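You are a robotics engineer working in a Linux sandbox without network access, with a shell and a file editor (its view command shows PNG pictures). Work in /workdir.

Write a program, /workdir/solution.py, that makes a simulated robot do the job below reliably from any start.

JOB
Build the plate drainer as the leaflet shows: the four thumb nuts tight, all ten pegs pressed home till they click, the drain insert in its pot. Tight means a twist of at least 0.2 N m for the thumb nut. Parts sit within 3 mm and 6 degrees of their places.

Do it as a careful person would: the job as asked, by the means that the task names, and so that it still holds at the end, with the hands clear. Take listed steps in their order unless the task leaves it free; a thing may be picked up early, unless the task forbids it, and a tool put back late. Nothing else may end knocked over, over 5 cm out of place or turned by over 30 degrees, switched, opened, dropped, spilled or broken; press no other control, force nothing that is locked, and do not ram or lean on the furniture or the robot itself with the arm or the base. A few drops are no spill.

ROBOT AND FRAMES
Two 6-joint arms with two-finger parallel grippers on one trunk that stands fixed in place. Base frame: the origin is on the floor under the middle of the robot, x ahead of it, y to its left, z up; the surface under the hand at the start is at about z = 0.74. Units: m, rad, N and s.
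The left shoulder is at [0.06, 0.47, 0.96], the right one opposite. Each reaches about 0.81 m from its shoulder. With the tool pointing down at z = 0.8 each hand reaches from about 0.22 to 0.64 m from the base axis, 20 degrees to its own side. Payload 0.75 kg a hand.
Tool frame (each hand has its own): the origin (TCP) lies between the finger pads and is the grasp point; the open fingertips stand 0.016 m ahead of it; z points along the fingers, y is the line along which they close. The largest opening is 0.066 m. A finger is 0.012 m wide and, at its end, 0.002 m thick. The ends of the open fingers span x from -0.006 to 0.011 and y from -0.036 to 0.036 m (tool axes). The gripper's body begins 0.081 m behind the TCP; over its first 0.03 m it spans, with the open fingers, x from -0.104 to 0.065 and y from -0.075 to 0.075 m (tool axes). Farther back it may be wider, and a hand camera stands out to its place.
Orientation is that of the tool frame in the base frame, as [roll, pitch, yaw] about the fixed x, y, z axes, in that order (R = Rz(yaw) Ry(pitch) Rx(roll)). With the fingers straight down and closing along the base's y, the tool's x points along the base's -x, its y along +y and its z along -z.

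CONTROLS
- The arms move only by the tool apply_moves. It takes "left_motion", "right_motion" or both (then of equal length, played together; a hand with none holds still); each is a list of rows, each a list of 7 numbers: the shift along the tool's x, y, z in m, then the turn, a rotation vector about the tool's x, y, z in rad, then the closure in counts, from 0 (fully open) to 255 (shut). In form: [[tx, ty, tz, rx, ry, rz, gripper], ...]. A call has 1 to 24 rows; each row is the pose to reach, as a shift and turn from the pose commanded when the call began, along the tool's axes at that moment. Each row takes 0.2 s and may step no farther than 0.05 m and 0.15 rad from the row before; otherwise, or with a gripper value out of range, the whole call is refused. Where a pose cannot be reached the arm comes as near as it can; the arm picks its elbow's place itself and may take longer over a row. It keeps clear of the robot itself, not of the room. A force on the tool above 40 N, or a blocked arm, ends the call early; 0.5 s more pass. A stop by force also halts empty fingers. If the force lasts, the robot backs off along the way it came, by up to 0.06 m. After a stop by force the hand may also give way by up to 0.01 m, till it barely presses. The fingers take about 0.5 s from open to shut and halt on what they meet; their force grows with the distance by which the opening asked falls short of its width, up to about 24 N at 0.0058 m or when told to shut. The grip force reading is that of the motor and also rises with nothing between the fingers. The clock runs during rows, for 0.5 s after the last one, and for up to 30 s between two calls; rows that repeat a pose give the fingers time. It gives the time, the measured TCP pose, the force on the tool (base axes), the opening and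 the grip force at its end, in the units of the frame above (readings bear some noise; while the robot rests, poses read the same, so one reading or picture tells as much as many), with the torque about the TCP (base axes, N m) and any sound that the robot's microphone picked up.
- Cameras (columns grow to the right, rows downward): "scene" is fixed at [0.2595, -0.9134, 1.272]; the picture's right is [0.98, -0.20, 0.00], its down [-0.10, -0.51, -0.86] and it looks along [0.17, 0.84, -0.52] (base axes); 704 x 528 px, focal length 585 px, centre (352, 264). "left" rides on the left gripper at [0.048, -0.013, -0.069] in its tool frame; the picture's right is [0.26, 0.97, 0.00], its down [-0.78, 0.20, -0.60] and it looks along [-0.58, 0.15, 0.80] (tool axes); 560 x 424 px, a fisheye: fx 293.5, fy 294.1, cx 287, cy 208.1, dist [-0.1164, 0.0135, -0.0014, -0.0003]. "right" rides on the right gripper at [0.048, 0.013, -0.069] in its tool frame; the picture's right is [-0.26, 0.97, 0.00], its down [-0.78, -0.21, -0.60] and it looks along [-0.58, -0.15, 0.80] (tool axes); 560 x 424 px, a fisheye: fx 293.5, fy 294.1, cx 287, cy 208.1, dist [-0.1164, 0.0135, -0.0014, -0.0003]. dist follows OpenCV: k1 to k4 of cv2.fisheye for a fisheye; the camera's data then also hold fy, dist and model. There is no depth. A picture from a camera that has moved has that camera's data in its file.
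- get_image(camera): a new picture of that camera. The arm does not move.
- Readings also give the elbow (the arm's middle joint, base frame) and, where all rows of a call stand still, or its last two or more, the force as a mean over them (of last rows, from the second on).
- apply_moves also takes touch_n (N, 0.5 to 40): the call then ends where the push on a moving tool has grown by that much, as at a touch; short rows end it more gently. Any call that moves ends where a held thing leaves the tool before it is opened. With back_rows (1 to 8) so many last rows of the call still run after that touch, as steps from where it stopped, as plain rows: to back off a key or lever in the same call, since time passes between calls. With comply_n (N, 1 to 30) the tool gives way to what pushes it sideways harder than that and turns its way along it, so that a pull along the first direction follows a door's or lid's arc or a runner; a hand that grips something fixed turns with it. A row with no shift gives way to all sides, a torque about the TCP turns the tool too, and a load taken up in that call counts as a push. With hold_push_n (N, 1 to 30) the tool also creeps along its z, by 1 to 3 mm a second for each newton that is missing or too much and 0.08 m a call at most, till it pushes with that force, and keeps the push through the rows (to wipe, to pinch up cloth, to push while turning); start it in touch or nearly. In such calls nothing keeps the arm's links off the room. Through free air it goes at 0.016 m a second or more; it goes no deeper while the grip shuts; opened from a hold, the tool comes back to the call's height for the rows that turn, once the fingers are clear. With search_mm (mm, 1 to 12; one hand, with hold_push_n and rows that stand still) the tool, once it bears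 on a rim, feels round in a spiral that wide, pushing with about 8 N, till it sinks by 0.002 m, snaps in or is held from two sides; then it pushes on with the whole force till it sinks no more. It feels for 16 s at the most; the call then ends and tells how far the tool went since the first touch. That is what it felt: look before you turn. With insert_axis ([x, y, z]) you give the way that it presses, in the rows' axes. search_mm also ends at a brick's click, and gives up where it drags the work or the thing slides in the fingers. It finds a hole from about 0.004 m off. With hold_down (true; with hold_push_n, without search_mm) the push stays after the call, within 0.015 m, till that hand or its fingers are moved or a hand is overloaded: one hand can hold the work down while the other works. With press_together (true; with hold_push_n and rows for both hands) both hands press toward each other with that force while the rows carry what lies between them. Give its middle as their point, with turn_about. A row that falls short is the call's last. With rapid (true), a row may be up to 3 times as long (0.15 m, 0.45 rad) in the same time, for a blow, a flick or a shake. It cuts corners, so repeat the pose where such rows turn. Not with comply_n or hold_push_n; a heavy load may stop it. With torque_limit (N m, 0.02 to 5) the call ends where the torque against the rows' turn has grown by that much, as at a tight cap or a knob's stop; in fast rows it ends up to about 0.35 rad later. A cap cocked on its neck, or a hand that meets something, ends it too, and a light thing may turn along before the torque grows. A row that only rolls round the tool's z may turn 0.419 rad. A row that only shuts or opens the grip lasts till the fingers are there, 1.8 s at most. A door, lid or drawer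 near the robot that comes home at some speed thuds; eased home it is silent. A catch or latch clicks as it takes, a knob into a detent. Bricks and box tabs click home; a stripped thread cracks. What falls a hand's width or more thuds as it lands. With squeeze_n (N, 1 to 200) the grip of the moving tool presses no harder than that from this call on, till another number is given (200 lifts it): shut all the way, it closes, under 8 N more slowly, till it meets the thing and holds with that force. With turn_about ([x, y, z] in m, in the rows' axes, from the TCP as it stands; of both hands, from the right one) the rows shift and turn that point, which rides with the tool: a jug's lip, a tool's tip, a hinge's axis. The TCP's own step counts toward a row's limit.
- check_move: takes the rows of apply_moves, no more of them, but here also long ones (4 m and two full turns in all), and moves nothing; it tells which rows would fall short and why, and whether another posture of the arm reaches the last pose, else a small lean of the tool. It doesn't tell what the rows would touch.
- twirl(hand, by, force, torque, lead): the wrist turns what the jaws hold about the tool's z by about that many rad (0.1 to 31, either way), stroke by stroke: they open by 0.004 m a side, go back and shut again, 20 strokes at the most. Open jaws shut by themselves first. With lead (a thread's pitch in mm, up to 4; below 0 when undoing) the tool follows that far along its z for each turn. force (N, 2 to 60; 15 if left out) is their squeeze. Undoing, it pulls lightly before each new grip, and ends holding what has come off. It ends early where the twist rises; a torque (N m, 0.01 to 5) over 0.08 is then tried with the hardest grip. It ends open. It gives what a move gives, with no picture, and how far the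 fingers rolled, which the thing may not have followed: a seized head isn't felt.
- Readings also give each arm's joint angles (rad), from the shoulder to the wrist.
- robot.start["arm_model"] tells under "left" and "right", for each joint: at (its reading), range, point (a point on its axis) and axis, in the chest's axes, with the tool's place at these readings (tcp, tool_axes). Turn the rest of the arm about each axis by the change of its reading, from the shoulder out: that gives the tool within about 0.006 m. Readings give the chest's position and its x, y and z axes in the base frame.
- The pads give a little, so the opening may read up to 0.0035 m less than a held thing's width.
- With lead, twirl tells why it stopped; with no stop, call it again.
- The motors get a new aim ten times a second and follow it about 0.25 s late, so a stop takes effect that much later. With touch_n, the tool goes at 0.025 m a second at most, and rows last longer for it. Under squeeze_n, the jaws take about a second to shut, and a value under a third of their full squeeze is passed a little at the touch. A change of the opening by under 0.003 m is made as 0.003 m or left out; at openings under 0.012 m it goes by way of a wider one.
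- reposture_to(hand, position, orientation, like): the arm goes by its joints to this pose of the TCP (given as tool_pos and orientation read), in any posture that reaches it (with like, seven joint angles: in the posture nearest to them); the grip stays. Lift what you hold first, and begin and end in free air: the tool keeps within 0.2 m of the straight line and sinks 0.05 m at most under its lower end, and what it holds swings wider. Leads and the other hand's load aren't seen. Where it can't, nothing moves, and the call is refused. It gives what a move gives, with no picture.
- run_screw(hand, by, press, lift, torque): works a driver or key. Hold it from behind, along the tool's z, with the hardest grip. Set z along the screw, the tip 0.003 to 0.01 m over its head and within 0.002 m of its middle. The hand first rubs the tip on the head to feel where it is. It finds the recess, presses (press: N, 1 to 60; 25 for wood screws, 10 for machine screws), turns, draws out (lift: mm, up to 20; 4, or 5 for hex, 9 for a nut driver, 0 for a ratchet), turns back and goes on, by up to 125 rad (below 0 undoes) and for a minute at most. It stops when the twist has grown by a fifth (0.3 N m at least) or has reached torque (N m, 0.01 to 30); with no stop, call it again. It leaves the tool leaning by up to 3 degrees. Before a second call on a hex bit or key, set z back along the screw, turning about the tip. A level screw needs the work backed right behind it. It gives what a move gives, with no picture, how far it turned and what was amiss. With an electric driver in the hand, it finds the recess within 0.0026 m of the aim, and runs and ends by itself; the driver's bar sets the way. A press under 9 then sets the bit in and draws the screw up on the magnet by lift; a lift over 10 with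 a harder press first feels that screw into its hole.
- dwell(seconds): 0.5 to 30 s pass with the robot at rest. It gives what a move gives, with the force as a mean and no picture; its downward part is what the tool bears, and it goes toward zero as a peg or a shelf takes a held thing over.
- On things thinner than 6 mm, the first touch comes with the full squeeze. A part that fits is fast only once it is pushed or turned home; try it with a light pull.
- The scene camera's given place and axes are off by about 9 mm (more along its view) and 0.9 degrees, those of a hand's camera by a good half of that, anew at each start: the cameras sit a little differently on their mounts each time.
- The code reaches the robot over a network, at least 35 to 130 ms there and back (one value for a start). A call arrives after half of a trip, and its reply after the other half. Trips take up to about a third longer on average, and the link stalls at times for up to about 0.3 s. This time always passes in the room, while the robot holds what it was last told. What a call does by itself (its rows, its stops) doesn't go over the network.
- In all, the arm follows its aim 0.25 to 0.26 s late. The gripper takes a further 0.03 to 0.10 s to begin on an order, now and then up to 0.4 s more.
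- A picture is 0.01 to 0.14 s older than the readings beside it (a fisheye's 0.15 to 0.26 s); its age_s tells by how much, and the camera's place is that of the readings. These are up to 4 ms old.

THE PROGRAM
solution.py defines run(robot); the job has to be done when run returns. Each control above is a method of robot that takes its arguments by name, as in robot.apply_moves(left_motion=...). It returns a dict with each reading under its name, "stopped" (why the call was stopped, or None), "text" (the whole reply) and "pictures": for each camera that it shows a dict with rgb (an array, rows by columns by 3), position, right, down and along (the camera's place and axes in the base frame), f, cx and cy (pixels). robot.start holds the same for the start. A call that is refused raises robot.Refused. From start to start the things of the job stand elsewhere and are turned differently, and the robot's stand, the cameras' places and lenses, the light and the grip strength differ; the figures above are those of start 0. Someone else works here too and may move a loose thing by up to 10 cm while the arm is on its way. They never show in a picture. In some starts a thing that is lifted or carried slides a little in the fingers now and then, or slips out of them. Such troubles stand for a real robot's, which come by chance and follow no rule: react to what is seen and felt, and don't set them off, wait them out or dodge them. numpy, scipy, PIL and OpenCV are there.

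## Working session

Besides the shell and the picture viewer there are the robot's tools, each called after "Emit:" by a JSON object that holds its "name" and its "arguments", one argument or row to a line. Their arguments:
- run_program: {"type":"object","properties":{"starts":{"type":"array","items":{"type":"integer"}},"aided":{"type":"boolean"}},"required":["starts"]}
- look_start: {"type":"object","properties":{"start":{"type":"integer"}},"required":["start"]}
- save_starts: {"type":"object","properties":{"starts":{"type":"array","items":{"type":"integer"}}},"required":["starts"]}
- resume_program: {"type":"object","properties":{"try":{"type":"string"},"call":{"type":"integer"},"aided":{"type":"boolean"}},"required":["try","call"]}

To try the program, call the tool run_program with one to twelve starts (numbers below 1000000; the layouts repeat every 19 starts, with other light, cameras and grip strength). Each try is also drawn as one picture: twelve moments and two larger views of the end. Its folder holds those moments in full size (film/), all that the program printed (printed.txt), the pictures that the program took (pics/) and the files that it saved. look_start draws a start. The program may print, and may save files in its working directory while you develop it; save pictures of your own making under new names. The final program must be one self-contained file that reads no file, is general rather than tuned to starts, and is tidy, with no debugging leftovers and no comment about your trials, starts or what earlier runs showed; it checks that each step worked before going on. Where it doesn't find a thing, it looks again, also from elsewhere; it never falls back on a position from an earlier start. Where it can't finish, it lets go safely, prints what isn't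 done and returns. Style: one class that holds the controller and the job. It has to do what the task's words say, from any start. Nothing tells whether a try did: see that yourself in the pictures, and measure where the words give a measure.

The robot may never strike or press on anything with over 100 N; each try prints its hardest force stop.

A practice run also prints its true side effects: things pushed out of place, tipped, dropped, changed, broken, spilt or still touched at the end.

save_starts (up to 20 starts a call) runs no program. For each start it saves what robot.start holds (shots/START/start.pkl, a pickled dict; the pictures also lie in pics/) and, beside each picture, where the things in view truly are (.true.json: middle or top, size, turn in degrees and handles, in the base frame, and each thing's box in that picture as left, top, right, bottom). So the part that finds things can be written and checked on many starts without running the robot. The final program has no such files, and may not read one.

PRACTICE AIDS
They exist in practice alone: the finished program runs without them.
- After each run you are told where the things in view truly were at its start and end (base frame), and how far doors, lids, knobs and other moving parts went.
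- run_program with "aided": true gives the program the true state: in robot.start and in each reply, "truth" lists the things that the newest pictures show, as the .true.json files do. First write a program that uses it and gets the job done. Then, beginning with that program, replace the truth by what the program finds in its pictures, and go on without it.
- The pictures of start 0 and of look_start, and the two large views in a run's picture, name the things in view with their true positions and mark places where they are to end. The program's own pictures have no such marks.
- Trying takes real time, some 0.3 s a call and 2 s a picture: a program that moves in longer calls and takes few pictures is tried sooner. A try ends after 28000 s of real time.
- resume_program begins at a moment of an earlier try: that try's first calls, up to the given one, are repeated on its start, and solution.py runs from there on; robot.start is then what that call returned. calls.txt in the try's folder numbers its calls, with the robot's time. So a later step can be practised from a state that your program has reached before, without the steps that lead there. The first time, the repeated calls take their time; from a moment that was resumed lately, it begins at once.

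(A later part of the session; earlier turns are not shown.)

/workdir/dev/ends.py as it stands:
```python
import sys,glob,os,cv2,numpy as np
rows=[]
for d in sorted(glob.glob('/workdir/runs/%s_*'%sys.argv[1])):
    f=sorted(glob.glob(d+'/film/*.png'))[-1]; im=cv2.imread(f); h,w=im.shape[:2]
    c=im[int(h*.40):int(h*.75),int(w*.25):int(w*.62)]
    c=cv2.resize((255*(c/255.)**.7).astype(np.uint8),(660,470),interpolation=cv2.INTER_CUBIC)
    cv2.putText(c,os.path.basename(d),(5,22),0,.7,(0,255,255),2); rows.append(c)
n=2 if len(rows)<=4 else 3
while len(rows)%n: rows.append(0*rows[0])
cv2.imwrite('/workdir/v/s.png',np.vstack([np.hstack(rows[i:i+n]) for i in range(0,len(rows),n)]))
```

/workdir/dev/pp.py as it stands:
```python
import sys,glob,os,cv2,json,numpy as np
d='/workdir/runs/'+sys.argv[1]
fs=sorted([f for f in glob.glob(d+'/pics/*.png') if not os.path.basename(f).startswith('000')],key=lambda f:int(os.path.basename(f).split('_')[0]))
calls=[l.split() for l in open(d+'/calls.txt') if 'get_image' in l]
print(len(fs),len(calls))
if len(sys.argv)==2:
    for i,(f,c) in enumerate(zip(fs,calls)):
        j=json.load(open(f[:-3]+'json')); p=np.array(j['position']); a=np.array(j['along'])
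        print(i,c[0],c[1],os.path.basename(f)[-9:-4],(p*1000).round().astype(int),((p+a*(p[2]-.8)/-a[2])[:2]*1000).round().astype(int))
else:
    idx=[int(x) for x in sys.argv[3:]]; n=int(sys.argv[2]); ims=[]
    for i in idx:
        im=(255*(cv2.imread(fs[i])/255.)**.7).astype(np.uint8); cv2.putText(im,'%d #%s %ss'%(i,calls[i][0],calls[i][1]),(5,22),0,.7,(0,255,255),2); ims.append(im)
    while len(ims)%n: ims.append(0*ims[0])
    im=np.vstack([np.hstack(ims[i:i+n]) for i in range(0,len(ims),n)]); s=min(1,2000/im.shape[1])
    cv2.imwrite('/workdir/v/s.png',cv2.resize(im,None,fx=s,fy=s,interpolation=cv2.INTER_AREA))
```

Emit:
{"name": "run_program", "arguments": {
  "starts": [76,77,84,86,87,92]
}}

```text
start 76: the program ran to its end; ended at 1411 s after 915 calls; force stops 0; side effects: none; picture: runs/061_start76/film.png
truly, at the start (base frame, m): drainer base middle [0.523, -0.039, 0.764], turned -96.0 degrees; short bearer middle [0.327, -0.031, 0.748], turned 66.0 degrees; peg rail middle [0.477, 0.285, 0.759], turned -2.0 degrees; short bearer middle [0.554, 0.216, 0.758], turned -2.0 degrees; peg rail middle [0.52, 0.363, 0.759], turned 11.0 degrees; cutlery pot middle [0.312, -0.386, 0.786], turned 99.0 degrees; drain insert middle [0.354, -0.294, 0.8], turned 57.0 degrees; thumb nut middle [0.447, -0.513, 0.747], turned -42.0 degrees; thumb nut middle [0.337, -0.21, 0.747], turned -84.0 degrees; thumb nut middle [0.608, -0.245, 0.751], turned -2.0 degrees; thumb nut middle [0.396, -0.486, 0.747], turned 95.0 degrees; plate peg middle [0.425, -0.279, 0.792], turned -90.0 degrees; plate peg middle [0.425, -0.317, 0.792], turned -90.0 degrees; plate peg middle [0.425, -0.355, 0.792], turned -90.0 degrees; plate peg middle [0.425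, -0.393, 0.792], turned -90.0 degrees; plate peg middle [0.425, -0.431, 0.792], turned -90.0 degrees
truly, at the end (base frame, m): drainer base middle [0.379, 0.007, 0.764], turned -98.0 degrees; short bearer middle [0.369, -0.059, 0.754], turned -8.0 degrees; peg rail middle [0.34, 0.051, 0.771], turned -98.0 degrees; short bearer middle [0.399, 0.148, 0.754], turned 172.0 degrees; peg rail middle [0.429, 0.038, 0.771], turned -98.0 degrees; cutlery pot middle [0.362, -0.117, 0.786], turned -40.0 degrees; drain insert middle [0.362, -0.117, 0.8], turned 81.0 degrees; thumb nut middle [0.325, -0.052, 0.787], turned -96.0 degrees; thumb nut middle [0.414, -0.065, 0.787], turned -128.0 degrees; thumb nut middle [0.355, 0.154, 0.787], turned 16.0 degrees; thumb nut middle [0.444, 0.141, 0.787], turned 95.0 degrees; plate peg middle [0.341, 0.052, 0.809], turned -82.0 degrees; plate peg middle [0.336, 0.02, 0.809], turned -84.0 degrees; plate peg middle [0.331, -0.013, 0.809], turned -8.0 degrees; plate peg middle [0.345, 0.083, 0.809], turned -170.0 degrees; plate peg middle [0.35, 0.115, 0.809], turned -171.0 degrees
The drainer is built.

start 77: the program ran to its end; ended at 1473 s after 950 calls; force stops 0; side effects: none; picture: runs/061_start77/film.png
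truly, at the start (base frame, m): drainer base middle [0.474, -0.011, 0.764], turned -91.0 degrees; short bearer middle [0.297, 0.088, 0.748], turned -96.0 degrees; peg rail middle [0.431, 0.314, 0.759], turned -4.0 degrees; short bearer middle [0.349, 0.238, 0.758], turned -23.0 degrees; peg rail middle [0.468, 0.458, 0.756], turned 133.0 degrees; cutlery pot middle [0.335, -0.159, 0.78], turned 166.0 degrees; drain insert middle [0.314, -0.439, 0.79], turned -164.0 degrees; thumb nut middle [0.273, -0.342, 0.752], turned 93.0 degrees; thumb nut middle [0.596, -0.11, 0.747], turned 17.0 degrees; thumb nut middle [0.513, -0.222, 0.757], turned 5.0 degrees; thumb nut middle [0.515, -0.357, 0.757], turned -89.0 degrees; plate peg middle [0.375, -0.229, 0.792], turned -90.0 degrees; plate peg middle [0.375, -0.267, 0.792], turned -90.0 degrees; plate peg middle [0.375, -0.305, 0.792], turned -90.0 degrees; plate peg middle [0.375, -0.343, 0.792], turned -90.0 degrees; plate peg middle [0.375, -0.381, 0.792], turned -90.0 degrees
truly, at the end (base frame, m): drainer base middle [0.368, 0.0, 0.764], turned -98.0 degrees; short bearer middle [0.357, -0.066, 0.754], turned -8.0 degrees; peg rail middle [0.329, 0.044, 0.771], turned -98.0 degrees; short bearer middle [0.388, 0.14, 0.754], turned -8.0 degrees; peg rail middle [0.417, 0.031, 0.771], turned 82.0 degrees; cutlery pot middle [0.349, -0.124, 0.786], turned -143.0 degrees; drain insert middle [0.349, -0.124, 0.8], turned -112.0 degrees; thumb nut middle [0.344, 0.147, 0.787], turned -1.0 degrees; thumb nut middle [0.433, 0.134, 0.787], turned 14.0 degrees; thumb nut middle [0.313, -0.059, 0.787], turned 19.0 degrees; thumb nut middle [0.402, -0.072, 0.787], turned -87.0 degrees; plate peg middle [0.418, 0.031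, 0.809], turned 66.0 degrees; plate peg middle [0.329, 0.044, 0.809], turned -84.0 degrees; plate peg middle [0.333, 0.076, 0.809], turned 96.0 degrees; plate peg middle [0.324, 0.012, 0.809], turned -82.0 degrees; plate peg middle [0.32, -0.019, 0.809], turned -53.0 degrees
The drainer is built.

start 84: the program ran to its end; ended at 1447 s after 958 calls; force stops 0; side effects: none; picture: runs/061_start84/film.png
truly, at the start (base frame, m): drainer base middle [0.536, -0.049, 0.764], turned -92.0 degrees; short bearer middle [0.343, 0.047, 0.748], turned 133.0 degrees; peg rail middle [0.494, 0.246, 0.759], turned -1.0 degrees; short bearer middle [0.61, 0.296, 0.758], turned 6.0 degrees; peg rail middle [0.478, 0.376, 0.749], turned 178.0 degrees; cutlery pot middle [0.458, -0.523, 0.78], turned -108.0 degrees; drain insert middle [0.725, -0.394, 0.756], turned 103.0 degrees; thumb nut middle [0.394, -0.195, 0.747], turned 81.0 degrees; thumb nut middle [0.527, -0.49, 0.747], turned -99.0 degrees; thumb nut middle [0.557, -0.404, 0.757], turned -159.0 degrees; thumb nut middle [0.605, -0.247, 0.752], turned -102.0 degrees; plate peg middle [0.425, -0.279, 0.792], turned -90.0 degrees; plate peg middle [0.425, -0.317, 0.792], turned -90.0 degrees; plate peg middle [0.425, -0.355, 0.792], turned -90.0 degrees; plate peg middle [0.425, -0.393, 0.792], turned -90.0 degrees; plate peg middle [0.425, -0.431, 0.792], turned -90.0 degrees
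truly, at the end (base frame, m): drainer base middle [0.381, -0.011, 0.764], turned -97.0 degrees; short bearer middle [0.372, -0.076, 0.754], turned -7.0 degrees; peg rail middle [0.43, 0.021, 0.771], turned -97.0 degrees; short bearer middle [0.398, 0.13, 0.754], turned 173.0 degrees; peg rail middle [0.341, 0.032, 0.771], turned -97.0 degrees; cutlery pot middle [0.365, -0.136, 0.786], turned -44.0 degrees; drain insert middle [0.365, -0.134, 0.8], turned -11.0 degrees; thumb nut middle [0.417, -0.082, 0.787], turned -8.0 degrees; thumb nut middle [0.443, 0.124, 0.787], turned -79.0 degrees; thumb nut middle [0.328, -0.071, 0.787], turned -87.0 degrees; thumb nut middle [0.354, 0.135, 0.787], turned -76.0 degrees; plate peg middle [0.422, -0.042, 0.809], turned -36.0 degrees; plate peg middle [0.341, 0.032, 0.809], turned -23.0 degrees; plate peg middle [0.349, 0.096, 0.809], turned 101.0 degrees; plate peg middle [0.337, 0.001, 0.809], turned -6.0 degrees; plate peg middle [0.333, -0.031, 0.809], turned -37.0 degrees
The drainer is built.

start 86: the program ran to its end; ended at 1336 s after 861 calls; force stops 0; side effects: none; picture: runs/061_start86/film.png
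truly, at the start (base frame, m): drainer base middle [0.52, 0.0, 0.764], turned -90.0 degrees; short bearer middle [0.329, 0.115, 0.748], turned -124.0 degrees; peg rail middle [0.476, 0.315, 0.759], turned 8.0 degrees; short bearer middle [0.651, 0.288, 0.756], turned 7.0 degrees; peg rail middle [0.549, 0.409, 0.759], turned -174.0 degrees; cutlery pot middle [0.415, -0.443, 0.78], turned 87.0 degrees; drain insert middle [0.67, -0.306, 0.794], turned 107.0 degrees; thumb nut middle [0.558, -0.195, 0.749], turned 85.0 degrees; thumb nut middle [0.538, -0.288, 0.757], turned -21.0 degrees; thumb nut middle [0.306, -0.317, 0.747], turned 23.0 degrees; thumb nut middle [0.354, -0.443, 0.747], turned 104.0 degrees; plate peg middle [0.425, -0.229, 0.792], turned -90.0 degrees; plate peg middle [0.425, -0.267, 0.792], turned -90.0 degrees; plate peg middle [0.425, -0.305, 0.792], turned -90.0 degrees; plate peg middle [0.425, -0.343, 0.792], turned -90.0 degrees; plate peg middle [0.425, -0.381, 0.792], turned -90.0 degrees
truly, at the end (base frame, m): drainer base middle [0.367, -0.008, 0.764], turned -97.0 degrees; short bearer middle [0.359, -0.074, 0.754], turned 173.0 degrees; peg rail middle [0.416, 0.024, 0.771], turned 83.0 degrees; short bearer middle [0.385, 0.133, 0.754], turned 173.0 degrees; peg rail middle [0.327, 0.035, 0.771], turned 83.0 degrees; cutlery pot middle [0.35, -0.133, 0.786], turned -103.0 degrees; drain insert middle [0.35, -0.133, 0.8], turned -85.0 degrees; thumb nut middle [0.34, 0.138, 0.787], turned -31.0 degrees; thumb nut middle [0.403, -0.079, 0.787], turned -99.0 degrees; thumb nut middle [0.429, 0.127, 0.787], turned -169.0 degrees; thumb nut middle [0.314, -0.068, 0.787], turned 127.0 degrees; plate peg middle [0.408, -0.04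, 0.809], turned -82.0 degrees; plate peg middle [0.335, 0.099, 0.809], turned 159.0 degrees; plate peg middle [0.323, 0.004, 0.809], turned -42.0 degrees; plate peg middle [0.319, -0.028, 0.809], turned -52.0 degrees; plate peg middle [0.331, 0.067, 0.809], turned 172.0 degrees
The drainer is built.

start 87: the program ran to its end; ended at 1527 s after 1002 calls; force stops 0; side effects: none; picture: runs/061_start87/film.png
truly, at the start (base frame, m): drainer base middle [0.57, 0.0, 0.764], turned -90.0 degrees; short bearer middle [0.413, 0.117, 0.748], turned -95.0 degrees; peg rail middle [0.513, 0.326, 0.759], turned 6.0 degrees; short bearer middle [0.599, 0.27, 0.758], turned 6.0 degrees; peg rail middle [0.442, 0.446, 0.755], turned -10.0 degrees; cutlery pot middle [0.393, -0.135, 0.78], turned -143.0 degrees; drain insert middle [0.442, -0.453, 0.79], turned 24.0 degrees; thumb nut middle [0.355, -0.216, 0.747], turned 58.0 degrees; thumb nut middle [0.642, -0.23, 0.757], turned 43.0 degrees; thumb nut middle [0.346, -0.024, 0.747], turned -70.0 degrees; thumb nut middle [0.702, -0.331, 0.752], turned -80.0 degrees; plate peg middle [0.475, -0.229, 0.792], turned -90.0 degrees; plate peg middle [0.475, -0.267, 0.792], turned -90.0 degrees; plate peg middle [0.475, -0.305, 0.792], turned -90.0 degrees; plate peg middle [0.475, -0.343, 0.792], turned -90.0 degrees; plate peg middle [0.475, -0.381, 0.792], turned -90.0 degrees
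truly, at the end (base frame, m): drainer base middle [0.41, -0.001, 0.764], turned -98.0 degrees; short bearer middle [0.401, -0.067, 0.754], turned -7.0 degrees; peg rail middle [0.459, 0.031, 0.771], turned -98.0 degrees; short bearer middle [0.429, 0.14, 0.754], turned 172.0 degrees; peg rail middle [0.37, 0.042, 0.771], turned -97.0 degrees; cutlery pot middle [0.393, -0.126, 0.786], turned -31.0 degrees; drain insert middle [0.393, -0.126, 0.8], turned 82.0 degrees; thumb nut middle [0.446, -0.073, 0.787], turned 16.0 degrees; thumb nut middle [0.473, 0.134, 0.787], turned 28.0 degrees; thumb nut middle [0.357, -0.061, 0.787], turned -149.0 degrees; thumb nut middle [0.384, 0.146, 0.787], turned -132.0 degrees; plate peg middle [0.375, 0.074, 0.809], turned -166.0 degrees; plate peg middle [0.379, 0.106, 0.809], turned -171.0 degrees; plate peg middle [0.455, -0.001, 0.809], turned 154.0 degrees; plate peg middle [0.459, 0.031, 0.809], turned 157.0 degrees; plate peg middle [0.468, 0.094, 0.809], turned 175.0 degrees
The drainer is built.

start 92: the program ran to its end; ended at 1446 s after 935 calls; force stops 0; side effects: none; picture: runs/061_start92/film.png
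truly, at the start (base frame, m): drainer base middle [0.518, -0.048, 0.764], turned -87.0 degrees; short bearer middle [0.508, 0.413, 0.748], turned 25.0 degrees; peg rail middle [0.475, 0.271, 0.759], turned -5.0 degrees; short bearer middle [0.388, 0.066, 0.748], turned 97.0 degrees; peg rail middle [0.481, 0.336, 0.759], turned -5.0 degrees; cutlery pot middle [0.369, -0.225, 0.78], turned 18.0 degrees; drain insert middle [0.302, -0.448, 0.79], turned -56.0 degrees; thumb nut middle [0.327, -0.076, 0.747], turned -63.0 degrees; thumb nut middle [0.559, -0.336, 0.757], turned 142.0 degrees; thumb nut middle [0.6, -0.243, 0.752], turned 77.0 degrees; thumb nut middle [0.505, -0.473, 0.747], turned 121.0 degrees; plate peg middle [0.43, -0.28, 0.792], turned -91.0 degrees; plate peg middle [0.43, -0.318, 0.792], turned -91.0 degrees; plate peg middle [0.429, -0.356, 0.792], turned -91.0 degrees; plate peg middle [0.428, -0.394, 0.792], turned -91.0 degrees; plate peg middle [0.428, -0.432, 0.792], turned -91.0 degrees
truly, at the end (base frame, m): drainer base middle [0.364, 0.009, 0.764], turned -99.0 degrees; short bearer middle [0.385, 0.149, 0.754], turned -9.0 degrees; peg rail middle [0.414, 0.04, 0.771], turned -99.0 degrees; short bearer middle [0.354, -0.056, 0.754], turned 171.0 degrees; peg rail middle [0.325, 0.053, 0.771], turned -99.0 degrees; cutlery pot middle [0.344, -0.116, 0.786], turned 86.0 degrees; drain insert middle [0.343, -0.117, 0.8], turned -4.0 degrees; thumb nut middle [0.398, -0.063, 0.787], turned -54.0 degrees; thumb nut middle [0.309, -0.05, 0.787], turned 110.0 degrees; thumb nut middle [0.341, 0.156, 0.787], turned 106.0 degrees; thumb nut middle [0.43, 0.142, 0.787], turned 71.0 degrees; plate peg middle [0.335, 0.117, 0.809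], turned 95.0 degrees; plate peg middle [0.325, 0.054, 0.809], turned -85.0 degrees; plate peg middle [0.32, 0.022, 0.809], turned -85.0 degrees; plate peg middle [0.315, -0.01, 0.809], turned -70.0 degrees; plate peg middle [0.331, 0.085, 0.809], turned -175.0 degrees
The drainer is built.
```

```bash
cd /workdir; cp solution.py /tmp/final_061.py; ./py dev/ends.py 061; for s in 76 77 84 86 87 92; do cut -d' ' -f4 runs/061_start$s/calls.txt | sort | uniq -c | tr '\n' ' '; echo; done
```

```text
    758 apply_moves       1 dwell     147 get_image       9 reposture_to 
    781 apply_moves       1 dwell     157 get_image      11 reposture_to 
    797 apply_moves       1 dwell     151 get_image       9 reposture_to 
    706 apply_moves       1 dwell     145 get_image       9 reposture_to 
    825 apply_moves       1 dwell     166 get_image      10 reposture_to 
    775 apply_moves       1 dwell     150 get_image       9 reposture_to 
```

View /workdir/v/s.png

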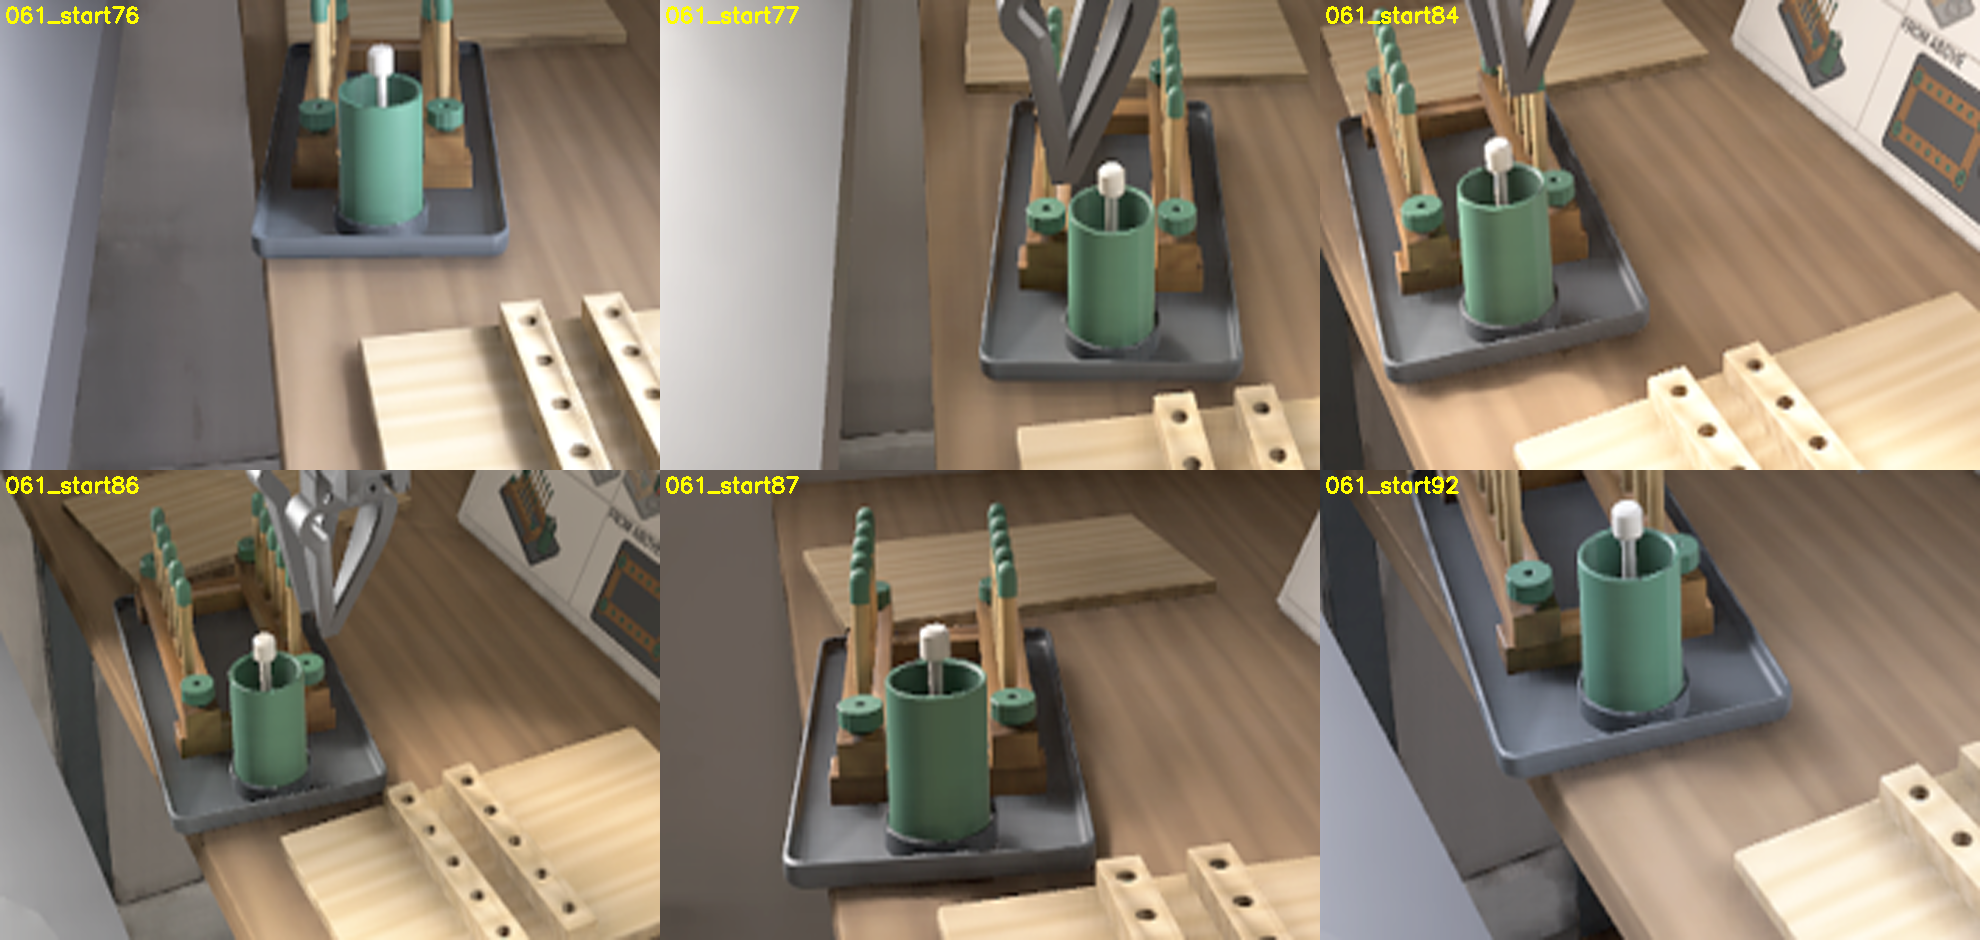

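Emit:
{"name": "run_program", "arguments": {
  "starts": [80,81]
}}

```text
start 80: the program ran to its end; ended at 1506 s after 1011 calls; force stops 0; side effects: none; picture: runs/062_start80/film.png
truly, at the start (base frame, m): drainer base middle [0.542, -0.002, 0.764], turned -93.0 degrees; short bearer middle [0.338, -0.014, 0.748], turned -106.0 degrees; peg rail middle [0.458, 0.318, 0.759], turned 3.0 degrees; short bearer middle [0.358, 0.16, 0.748], turned 178.0 degrees; peg rail middle [0.414, 0.402, 0.759], turned -3.0 degrees; cutlery pot middle [0.514, -0.465, 0.78], turned 90.0 degrees; drain insert middle [0.371, -0.431, 0.79], turned -54.0 degrees; thumb nut middle [0.575, -0.212, 0.757], turned 22.0 degrees; thumb nut middle [0.299, -0.442, 0.747], turned -141.0 degrees; thumb nut middle [0.408, -0.181, 0.747], turned -178.0 degrees; thumb nut middle [0.365, -0.177, 0.747], turned 164.0 degrees; plate peg middle [0.425, -0.229, 0.792], turned -90.0 degrees; plate peg middle [0.425, -0.267, 0.792], turned -90.0 degrees; plate peg middle [0.425, -0.305, 0.792], turned -90.0 degrees; plate peg middle [0.425, -0.343, 0.792], turned -90.0 degrees; plate peg middle [0.425, -0.381, 0.792], turned -90.0 degrees
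truly, at the end (base frame, m): drainer base middle [0.378, 0.002, 0.764], turned -96.0 degrees; short bearer middle [0.372, -0.063, 0.754], turned 174.0 degrees; peg rail middle [0.426, 0.036, 0.771], turned 84.0 degrees; short bearer middle [0.392, 0.143, 0.754], turned 174.0 degrees; peg rail middle [0.337, 0.045, 0.771], turned -96.0 degrees; cutlery pot middle [0.366, -0.123, 0.786], turned 146.0 degrees; drain insert middle [0.366, -0.122, 0.8], turned -1.0 degrees; thumb nut middle [0.348, 0.148, 0.787], turned -113.0 degrees; thumb nut middle [0.437, 0.139, 0.787], turned -156.0 degrees; thumb nut middle [0.416, -0.068, 0.787], turned -29.0 degrees; thumb nut middle [0.327, -0.059, 0.787], turned 150.0 degrees; plate peg middle [0.426, 0.036, 0.809], turned 69.0 degrees; plate peg middle [0.337, 0.045, 0.809], turned -68.0 degrees; plate peg middle [0.334, 0.012, 0.809], turned -34.0 degrees; plate peg middle [0.433, 0.1, 0.809], turned 86.0 degrees; plate peg middle [0.331, -0.02, 0.809], turned -50.0 degrees
The drainer is built.

start 81: the program ran to its end; ended at 1399 s after 883 calls; force stops 0; side effects: none; picture: runs/062_start81/film.png
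truly, at the start (base frame, m): drainer base middle [0.52, -0.065, 0.764], turned -93.0 degrees; short bearer middle [0.318, 0.121, 0.755], turned -83.0 degrees; peg rail middle [0.461, 0.254, 0.759], turned 3.0 degrees; short bearer middle [0.637, 0.257, 0.753], turned 95.0 degrees; peg rail middle [0.472, 0.403, 0.756], turned -67.0 degrees; cutlery pot middle [0.67, -0.36, 0.785], turned -62.0 degrees; drain insert middle [0.496, -0.504, 0.79], turned 54.0 degrees; thumb nut middle [0.38, -0.245, 0.75], turned -155.0 degrees; thumb nut middle [0.511, -0.437, 0.757], turned -144.0 degrees; thumb nut middle [0.646, -0.18, 0.747], turned -169.0 degrees; thumb nut middle [0.399, -0.466, 0.75], turned 70.0 degrees; plate peg middle [0.425, -0.279, 0.792], turned -90.0 degrees; plate peg middle [0.425, -0.317, 0.792], turned -90.0 degrees; plate peg middle [0.425, -0.355, 0.792], turned -90.0 degrees; plate peg middle [0.425, -0.393, 0.792], turned -90.0 degrees; plate peg middle [0.425, -0.431, 0.792], turned -90.0 degrees
truly, at the end (base frame, m): drainer base middle [0.37, -0.023, 0.764], turned -96.0 degrees; short bearer middle [0.364, -0.089, 0.754], turned 174.0 degrees; peg rail middle [0.329, 0.02, 0.771], turned -96.0 degrees; short bearer middle [0.384, 0.118, 0.754], turned 174.0 degrees; peg rail middle [0.419, 0.01, 0.771], turned 84.0 degrees; cutlery pot middle [0.356, -0.148, 0.786], turned -166.0 degrees; drain insert middle [0.356, -0.149, 0.8], turned 94.0 degrees; thumb nut middle [0.319, -0.084, 0.787], turned 92.0 degrees; thumb nut middle [0.408, -0.093, 0.787], turned 82.0 degrees; thumb nut middle [0.429, 0.114, 0.787], turned -124.0 degrees; thumb nut middle [0.34, 0.123, 0.787], turned -111.0 degrees; plate peg middle [0.335, 0.084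, 0.809], turned 84.0 degrees; plate peg middle [0.332, 0.052, 0.809], turned -20.0 degrees; plate peg middle [0.329, 0.02, 0.809], turned -35.0 degrees; plate peg middle [0.325, -0.012, 0.809], turned -64.0 degrees; plate peg middle [0.322, -0.044, 0.809], turned -35.0 degrees
The drainer is built.
```

```bash
cd /workdir; cmp solution.py /tmp/final_061.py && cmp solution.py runs/062_start81/solution.py && echo "final file = tested file"; ./py dev/ends.py 062; cp v/s.png v/e.png; for r in 062_start80 061_start87 061_start77; do echo == $r; cut -d' ' -f4 runs/$r/calls.txt | sort | uniq -c | tr '\n' ' '; grep reposture runs/$r/calls.txt | cut -d' ' -f1 | tr '\n' ' '; echo; ./py dev/pp.py $r | tail -n +28 | awk '{gsub(/\[|\]/,""); printf "%s:%s%s(%s,%s) ", $1, substr($4,length($4)-3,1), "", $8, $9}'; echo; done
```

```text
final file = tested file
== 062_start80
    836 apply_moves       1 dwell     165 get_image       9 reposture_to 1 2 286 361 379 448 452 619 623 
26:i(342,-8) 27:i(542,-313) 28:i(543,-297) 29:i(369,-179) 30:i(370,-270) 31:i(382,-278) 32:i(411,-189) 33:i(428,-505) 34:i(434,-489) 35:l(363,162) 36:l(497,503) 37:l(510,506) 38:l(465,130) 39:i(456,-123) 40:l(304,96) 41:i(546,-299) 42:i(401,-54) 43:i(395,-86) 44:l(509,505) 45:l(401,97) 46:l(391,128) 47:l(436,314) 48:l(398,-5) 49:l(399,-3) 50:l(436,-9) 51:l(421,406) 52:l(374,3) 53:l(374,6) 54:l(340,1) 55:i(435,-495) 56:i(441,-74) 57:i(413,-85) 58:i(415,-87) 59:i(418,-86) 60:i(415,-88) 61:i(418,-89) 62:i(416,-87) 63:i(414,-89) 64:i(421,-50) 65:i(381,-266) 66:i(342,-75) 67:i(324,-88) 68:i(326,-87) 69:i(328,-85) 70:i(327,-85) 71:i(327,-86) 72:i(327,-85) 73:i(325,-87) 74:i(297,-56) 75:i(302,-444) 76:i(346,7) 77:i(364,2) 78:l(351,-12) 79:l(441,114) 80:l(417,131) 81:l(420,129) 82:l(422,129) 83:l(423,131) 84:l(425,132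) 85:l(420,133) 86:l(423,136) 87:l(449,155) 88:i(586,-203) 89:i(370,25) 90:i(396,21) 91:l(387,25) 92:l(352,128) 93:l(349,132) 94:l(350,133) 95:l(349,133) 96:l(350,133) 97:l(354,132) 98:l(351,134) 99:l(354,132) 100:l(353,132) 101:l(353,132) 102:l(356,130) 103:l(356,132) 104:l(358,130) 105:l(357,129) 106:l(335,148) 107:l(339,146) 108:l(340,145) 109:l(339,149) 110:l(343,149) 111:l(341,151) 112:l(344,151) 113:l(380,149) 114:i(247,-565) 115:i(602,271) 116:i(556,228) 117:l(490,66) 118:i(370,-436) 119:i(533,173) 120:i(501,142) 121:l(489,28) 122:i(356,-387) 123:i(529,141) 124:i(535,145) 125:i(504,113) 126:l(497,-13) 127:i(559,-200) 128:i(483,63) 129:i(486,62) 130:i(477,55) 131:i(483,57) 132:i(467,43) 133:i(524,95) 134:i(561,-239) 135:i(482,31) 136:i(465,14) 137:i(490,26) 138:i(365,-479) 139:i(418,240) 140:i(399,206) 141:l(401,65) 142:i(365,-517) 143:i(417,211) 144:i(395,172) 145:l(395,31) 146:i(513,-234) 147:i(400,106) 148:i(385,89) 149:l(390,-4) 150:i(517,-321) 151:i(399,78) 152:i(400,78) 153:i(385,62) 154:i(397,81) 155:i(479,-381) 156:i(372,15) 157:i(362,8) 158:i(385,37) 159:i(557,-476) 160:i(392,-105) 161:i(406,-87) 162:i(442,-448) 163:i(447,-55) 164:i(431,-66) 
== 061_start87
    825 apply_moves       1 dwell     166 get_image      10 reposture_to 1 2 263 339 356 450 454 595 608 612 
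26:i(421,134) 27:i(368,-547) 28:i(389,-488) 29:i(496,-162) 30:i(577,-391) 31:i(597,-367) 32:i(349,-22) 33:i(416,-266) 34:i(428,-280) 35:l(489,102) 36:i(494,-101) 37:l(337,57) 38:i(379,-502) 39:i(430,-56) 40:i(423,-90) 41:l(585,267) 42:l(427,89) 43:l(427,89) 44:l(431,125) 45:l(509,328) 46:l(428,10) 47:l(464,4) 48:l(426,453) 49:l(405,22) 50:l(370,16) 51:i(359,-215) 52:i(467,-82) 53:i(442,-89) 54:i(442,-91) 55:i(442,-91) 56:i(443,-91) 57:i(441,-91) 58:i(443,-87) 59:i(442,-89) 60:i(449,-56) 61:i(431,-269) 62:i(370,-78) 63:i(348,-88) 64:i(350,-87) 65:i(348,-89) 66:i(347,-88) 67:i(347,-88) 68:i(349,-88) 69:i(350,-88) 70:i(342,-49) 71:i(666,-207) 72:i(410,105) 73:i(439,129) 74:l(395,38) 75:l(473,103) 76:l(475,102) 77:l(475,103) 78:l(474,107) 79:l(449,121) 80:l(452,118) 81:l(453,122) 82:l(454,123) 83:l(456,125) 84:l(459,123) 85:l(453,124) 86:l(486,151) 87:i(729,-336) 88:i(450,-537) 89:i(498,-521) 90:i(480,-520) 91:i(444,-554) 92:i(494,-519) 93:i(467,-522) 94:i(383,61) 95:i(401,78) 96:l(386,9) 97:l(381,122) 98:l(379,123) 99:l(379,123) 100:l(380,122) 101:l(380,120) 102:l(383,120) 103:l(362,138) 104:l(366,139) 105:l(369,142) 106:l(372,145) 107:l(374,144) 108:l(377,144) 109:l(375,144) 110:l(413,156) 111:l(355,169) 112:l(373,178) 113:i(263,-187) 114:i(641,241) 115:i(604,213) 116:l(549,39) 117:i(635,-111) 118:i(578,155) 119:i(549,130) 120:l(542,1) 121:i(329,-264) 122:i(574,124) 123:i(547,103) 124:l(547,-46) 125:i(326,-226) 126:i(571,94) 127:i(594,114) 128:i(602,121) 129:i(555,81) 130:i(575,99) 131:i(542,71) 132:i(554,68) 133:i(605,-379) 134:i(520,22) 135:i(498,5) 136:i(538,23) 137:i(344,-148) 138:i(463,226) 139:i(444,200) 140:l(440,51) 141:i(388,-91) 142:i(484,165) 143:i(498,173) 144:i(460,145) 145:l(434,16) 146:i(616,-342) 147:i(436,95) 148:i(422,81) 149:l(428,-21) 150:i(613,-305) 151:i(432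,63) 152:i(417,49) 153:i(432,68) 154:i(602,-243) 155:i(427,29) 156:i(424,28) 157:i(409,15) 158:i(420,25) 159:i(568,-473) 160:i(419,-108) 161:i(420,-107) 162:i(432,-100) 163:i(510,-471) 164:i(476,-66) 165:i(455,-82) 
== 061_start77
    781 apply_moves       1 dwell     157 get_image      11 reposture_to 1 2 112 114 260 357 375 456 460 548 552 
26:i(308,-99) 27:i(388,-446) 28:i(377,-428) 29:i(296,89) 30:i(517,-298) 31:i(496,-267) 32:l(396,119) 33:i(389,-169) 34:l(305,101) 35:i(517,-302) 36:i(400,-51) 37:i(389,-87) 38:l(364,240) 39:i(447,-57) 40:i(457,55) 41:i(341,60) 42:l(351,26) 43:l(465,49) 44:l(433,158) 45:l(393,229) 46:l(395,100) 47:l(389,134) 48:l(482,448) 49:l(391,4) 50:l(432,-3) 51:l(445,319) 52:l(374,11) 53:l(342,5) 54:i(524,-358) 55:i(438,-75) 56:i(415,-86) 57:i(414,-85) 58:i(415,-85) 59:i(417,-83) 60:i(414,-84) 61:i(413,-84) 62:i(413,-83) 63:i(399,-54) 64:i(517,-225) 65:i(558,-289) 66:i(618,-191) 67:i(514,-136) 68:i(570,-261) 69:i(339,-73) 70:i(321,-83) 71:i(319,-84) 72:i(318,-83) 73:i(316,-85) 74:i(315,-83) 75:i(315,-82) 76:i(313,-83) 77:i(308,-47) 78:i(591,-116) 79:i(404,59) 80:i(402,50) 81:l(439,55) 82:l(430,120) 83:l(410,137) 84:l(411,136) 85:l(412,136) 86:l(412,136) 87:l(414,136) 88:l(414,137) 89:l(414,138) 90:l(451,142) 91:i(262,-344) 92:i(202,239) 93:i(144,339) 94:l(354,23) 95:l(346,134) 96:l(328,150) 97:l(331,150) 98:l(333,150) 99:l(336,152) 100:l(336,155) 101:l(339,153) 102:l(340,155) 103:l(366,183) 104:i(231,-528) 105:i(584,244) 106:i(545,204) 107:l(491,62) 108:i(271,-171) 109:i(523,157) 110:i(498,134) 111:l(494,19) 112:i(309,-395) 113:i(523,127) 114:i(537,137) 115:i(535,138) 116:i(498,104) 117:i(506,113) 118:i(486,-261) 119:i(472,49) 120:i(456,35) 121:i(491,65) 122:i(489,-295) 123:i(468,19) 124:i(470,22) 125:i(453,8) 126:i(477,20) 127:i(287,-282) 128:i(411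,227) 129:i(394,195) 130:l(395,67) 131:i(267,-454) 132:i(410,198) 133:i(391,165) 134:l(391,34) 135:i(431,-197) 136:i(375,112) 137:i(363,94) 138:l(385,-1) 139:i(431,-271) 140:i(372,81) 141:i(375,85) 142:i(374,85) 143:i(375,85) 144:i(376,85) 145:i(365,74) 146:i(385,81) 147:i(427,-379) 148:i(362,13) 149:i(353,5) 150:i(372,35) 151:i(448,-498) 152:i(374,-107) 153:i(388,-96) 154:i(374,-454) 155:i(432,-64) 156:i(410,-77) 
```

View /workdir/v/e.png

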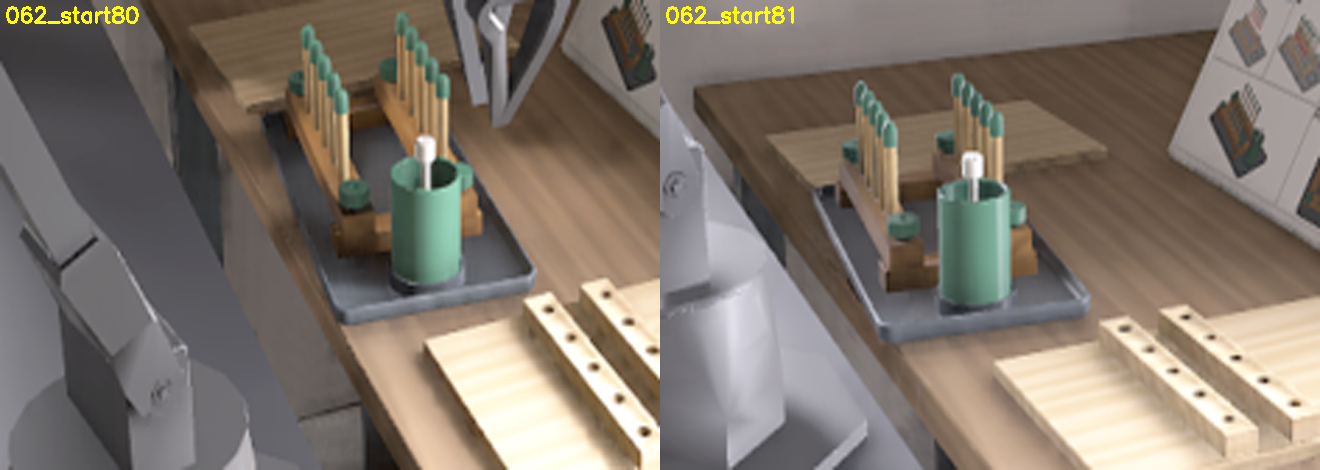

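```bash
cd /workdir; ./py dev/pp.py 061_start77 4 38 39 41 42 43 44 45 46 64 65 66 68
```

```text
157 157
```

View /workdir/v/s.png

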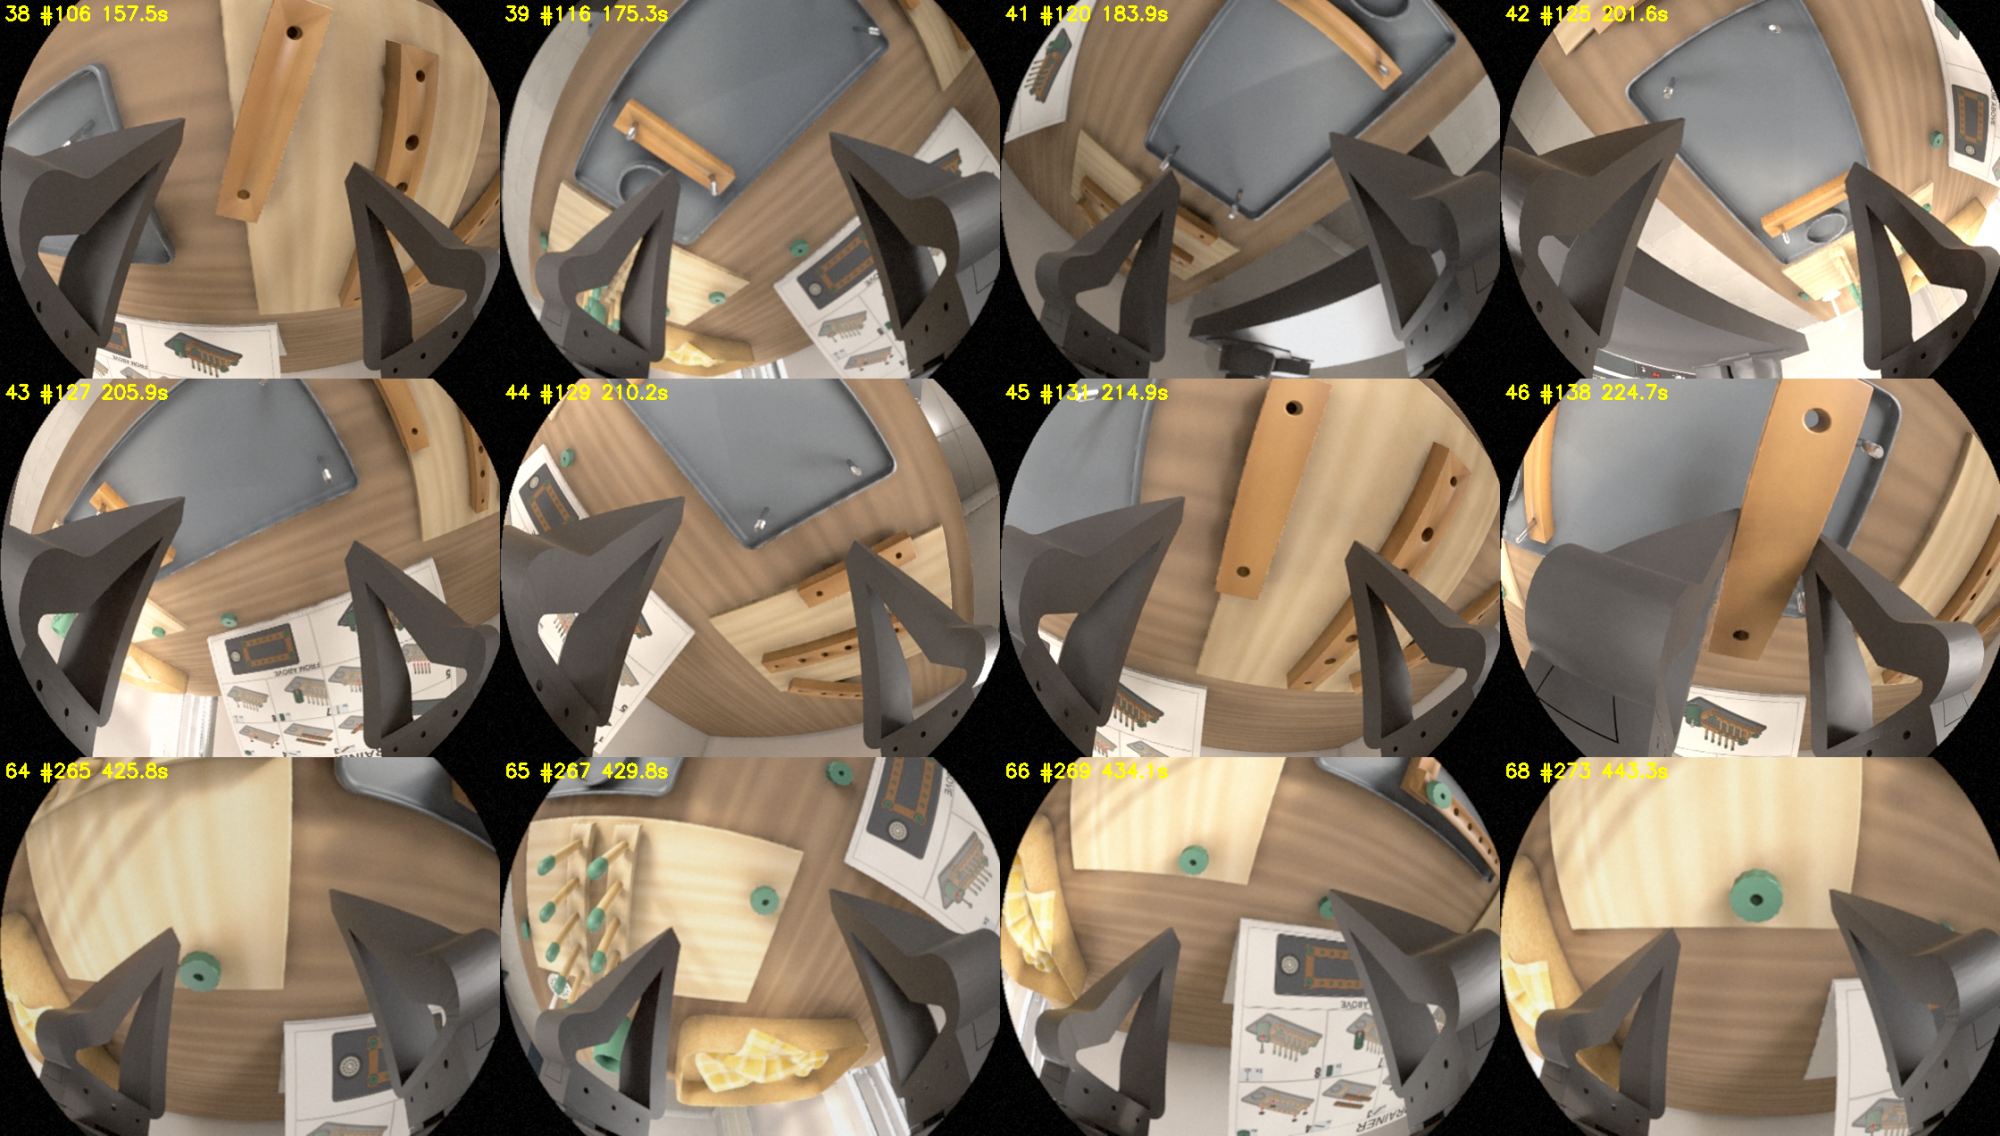

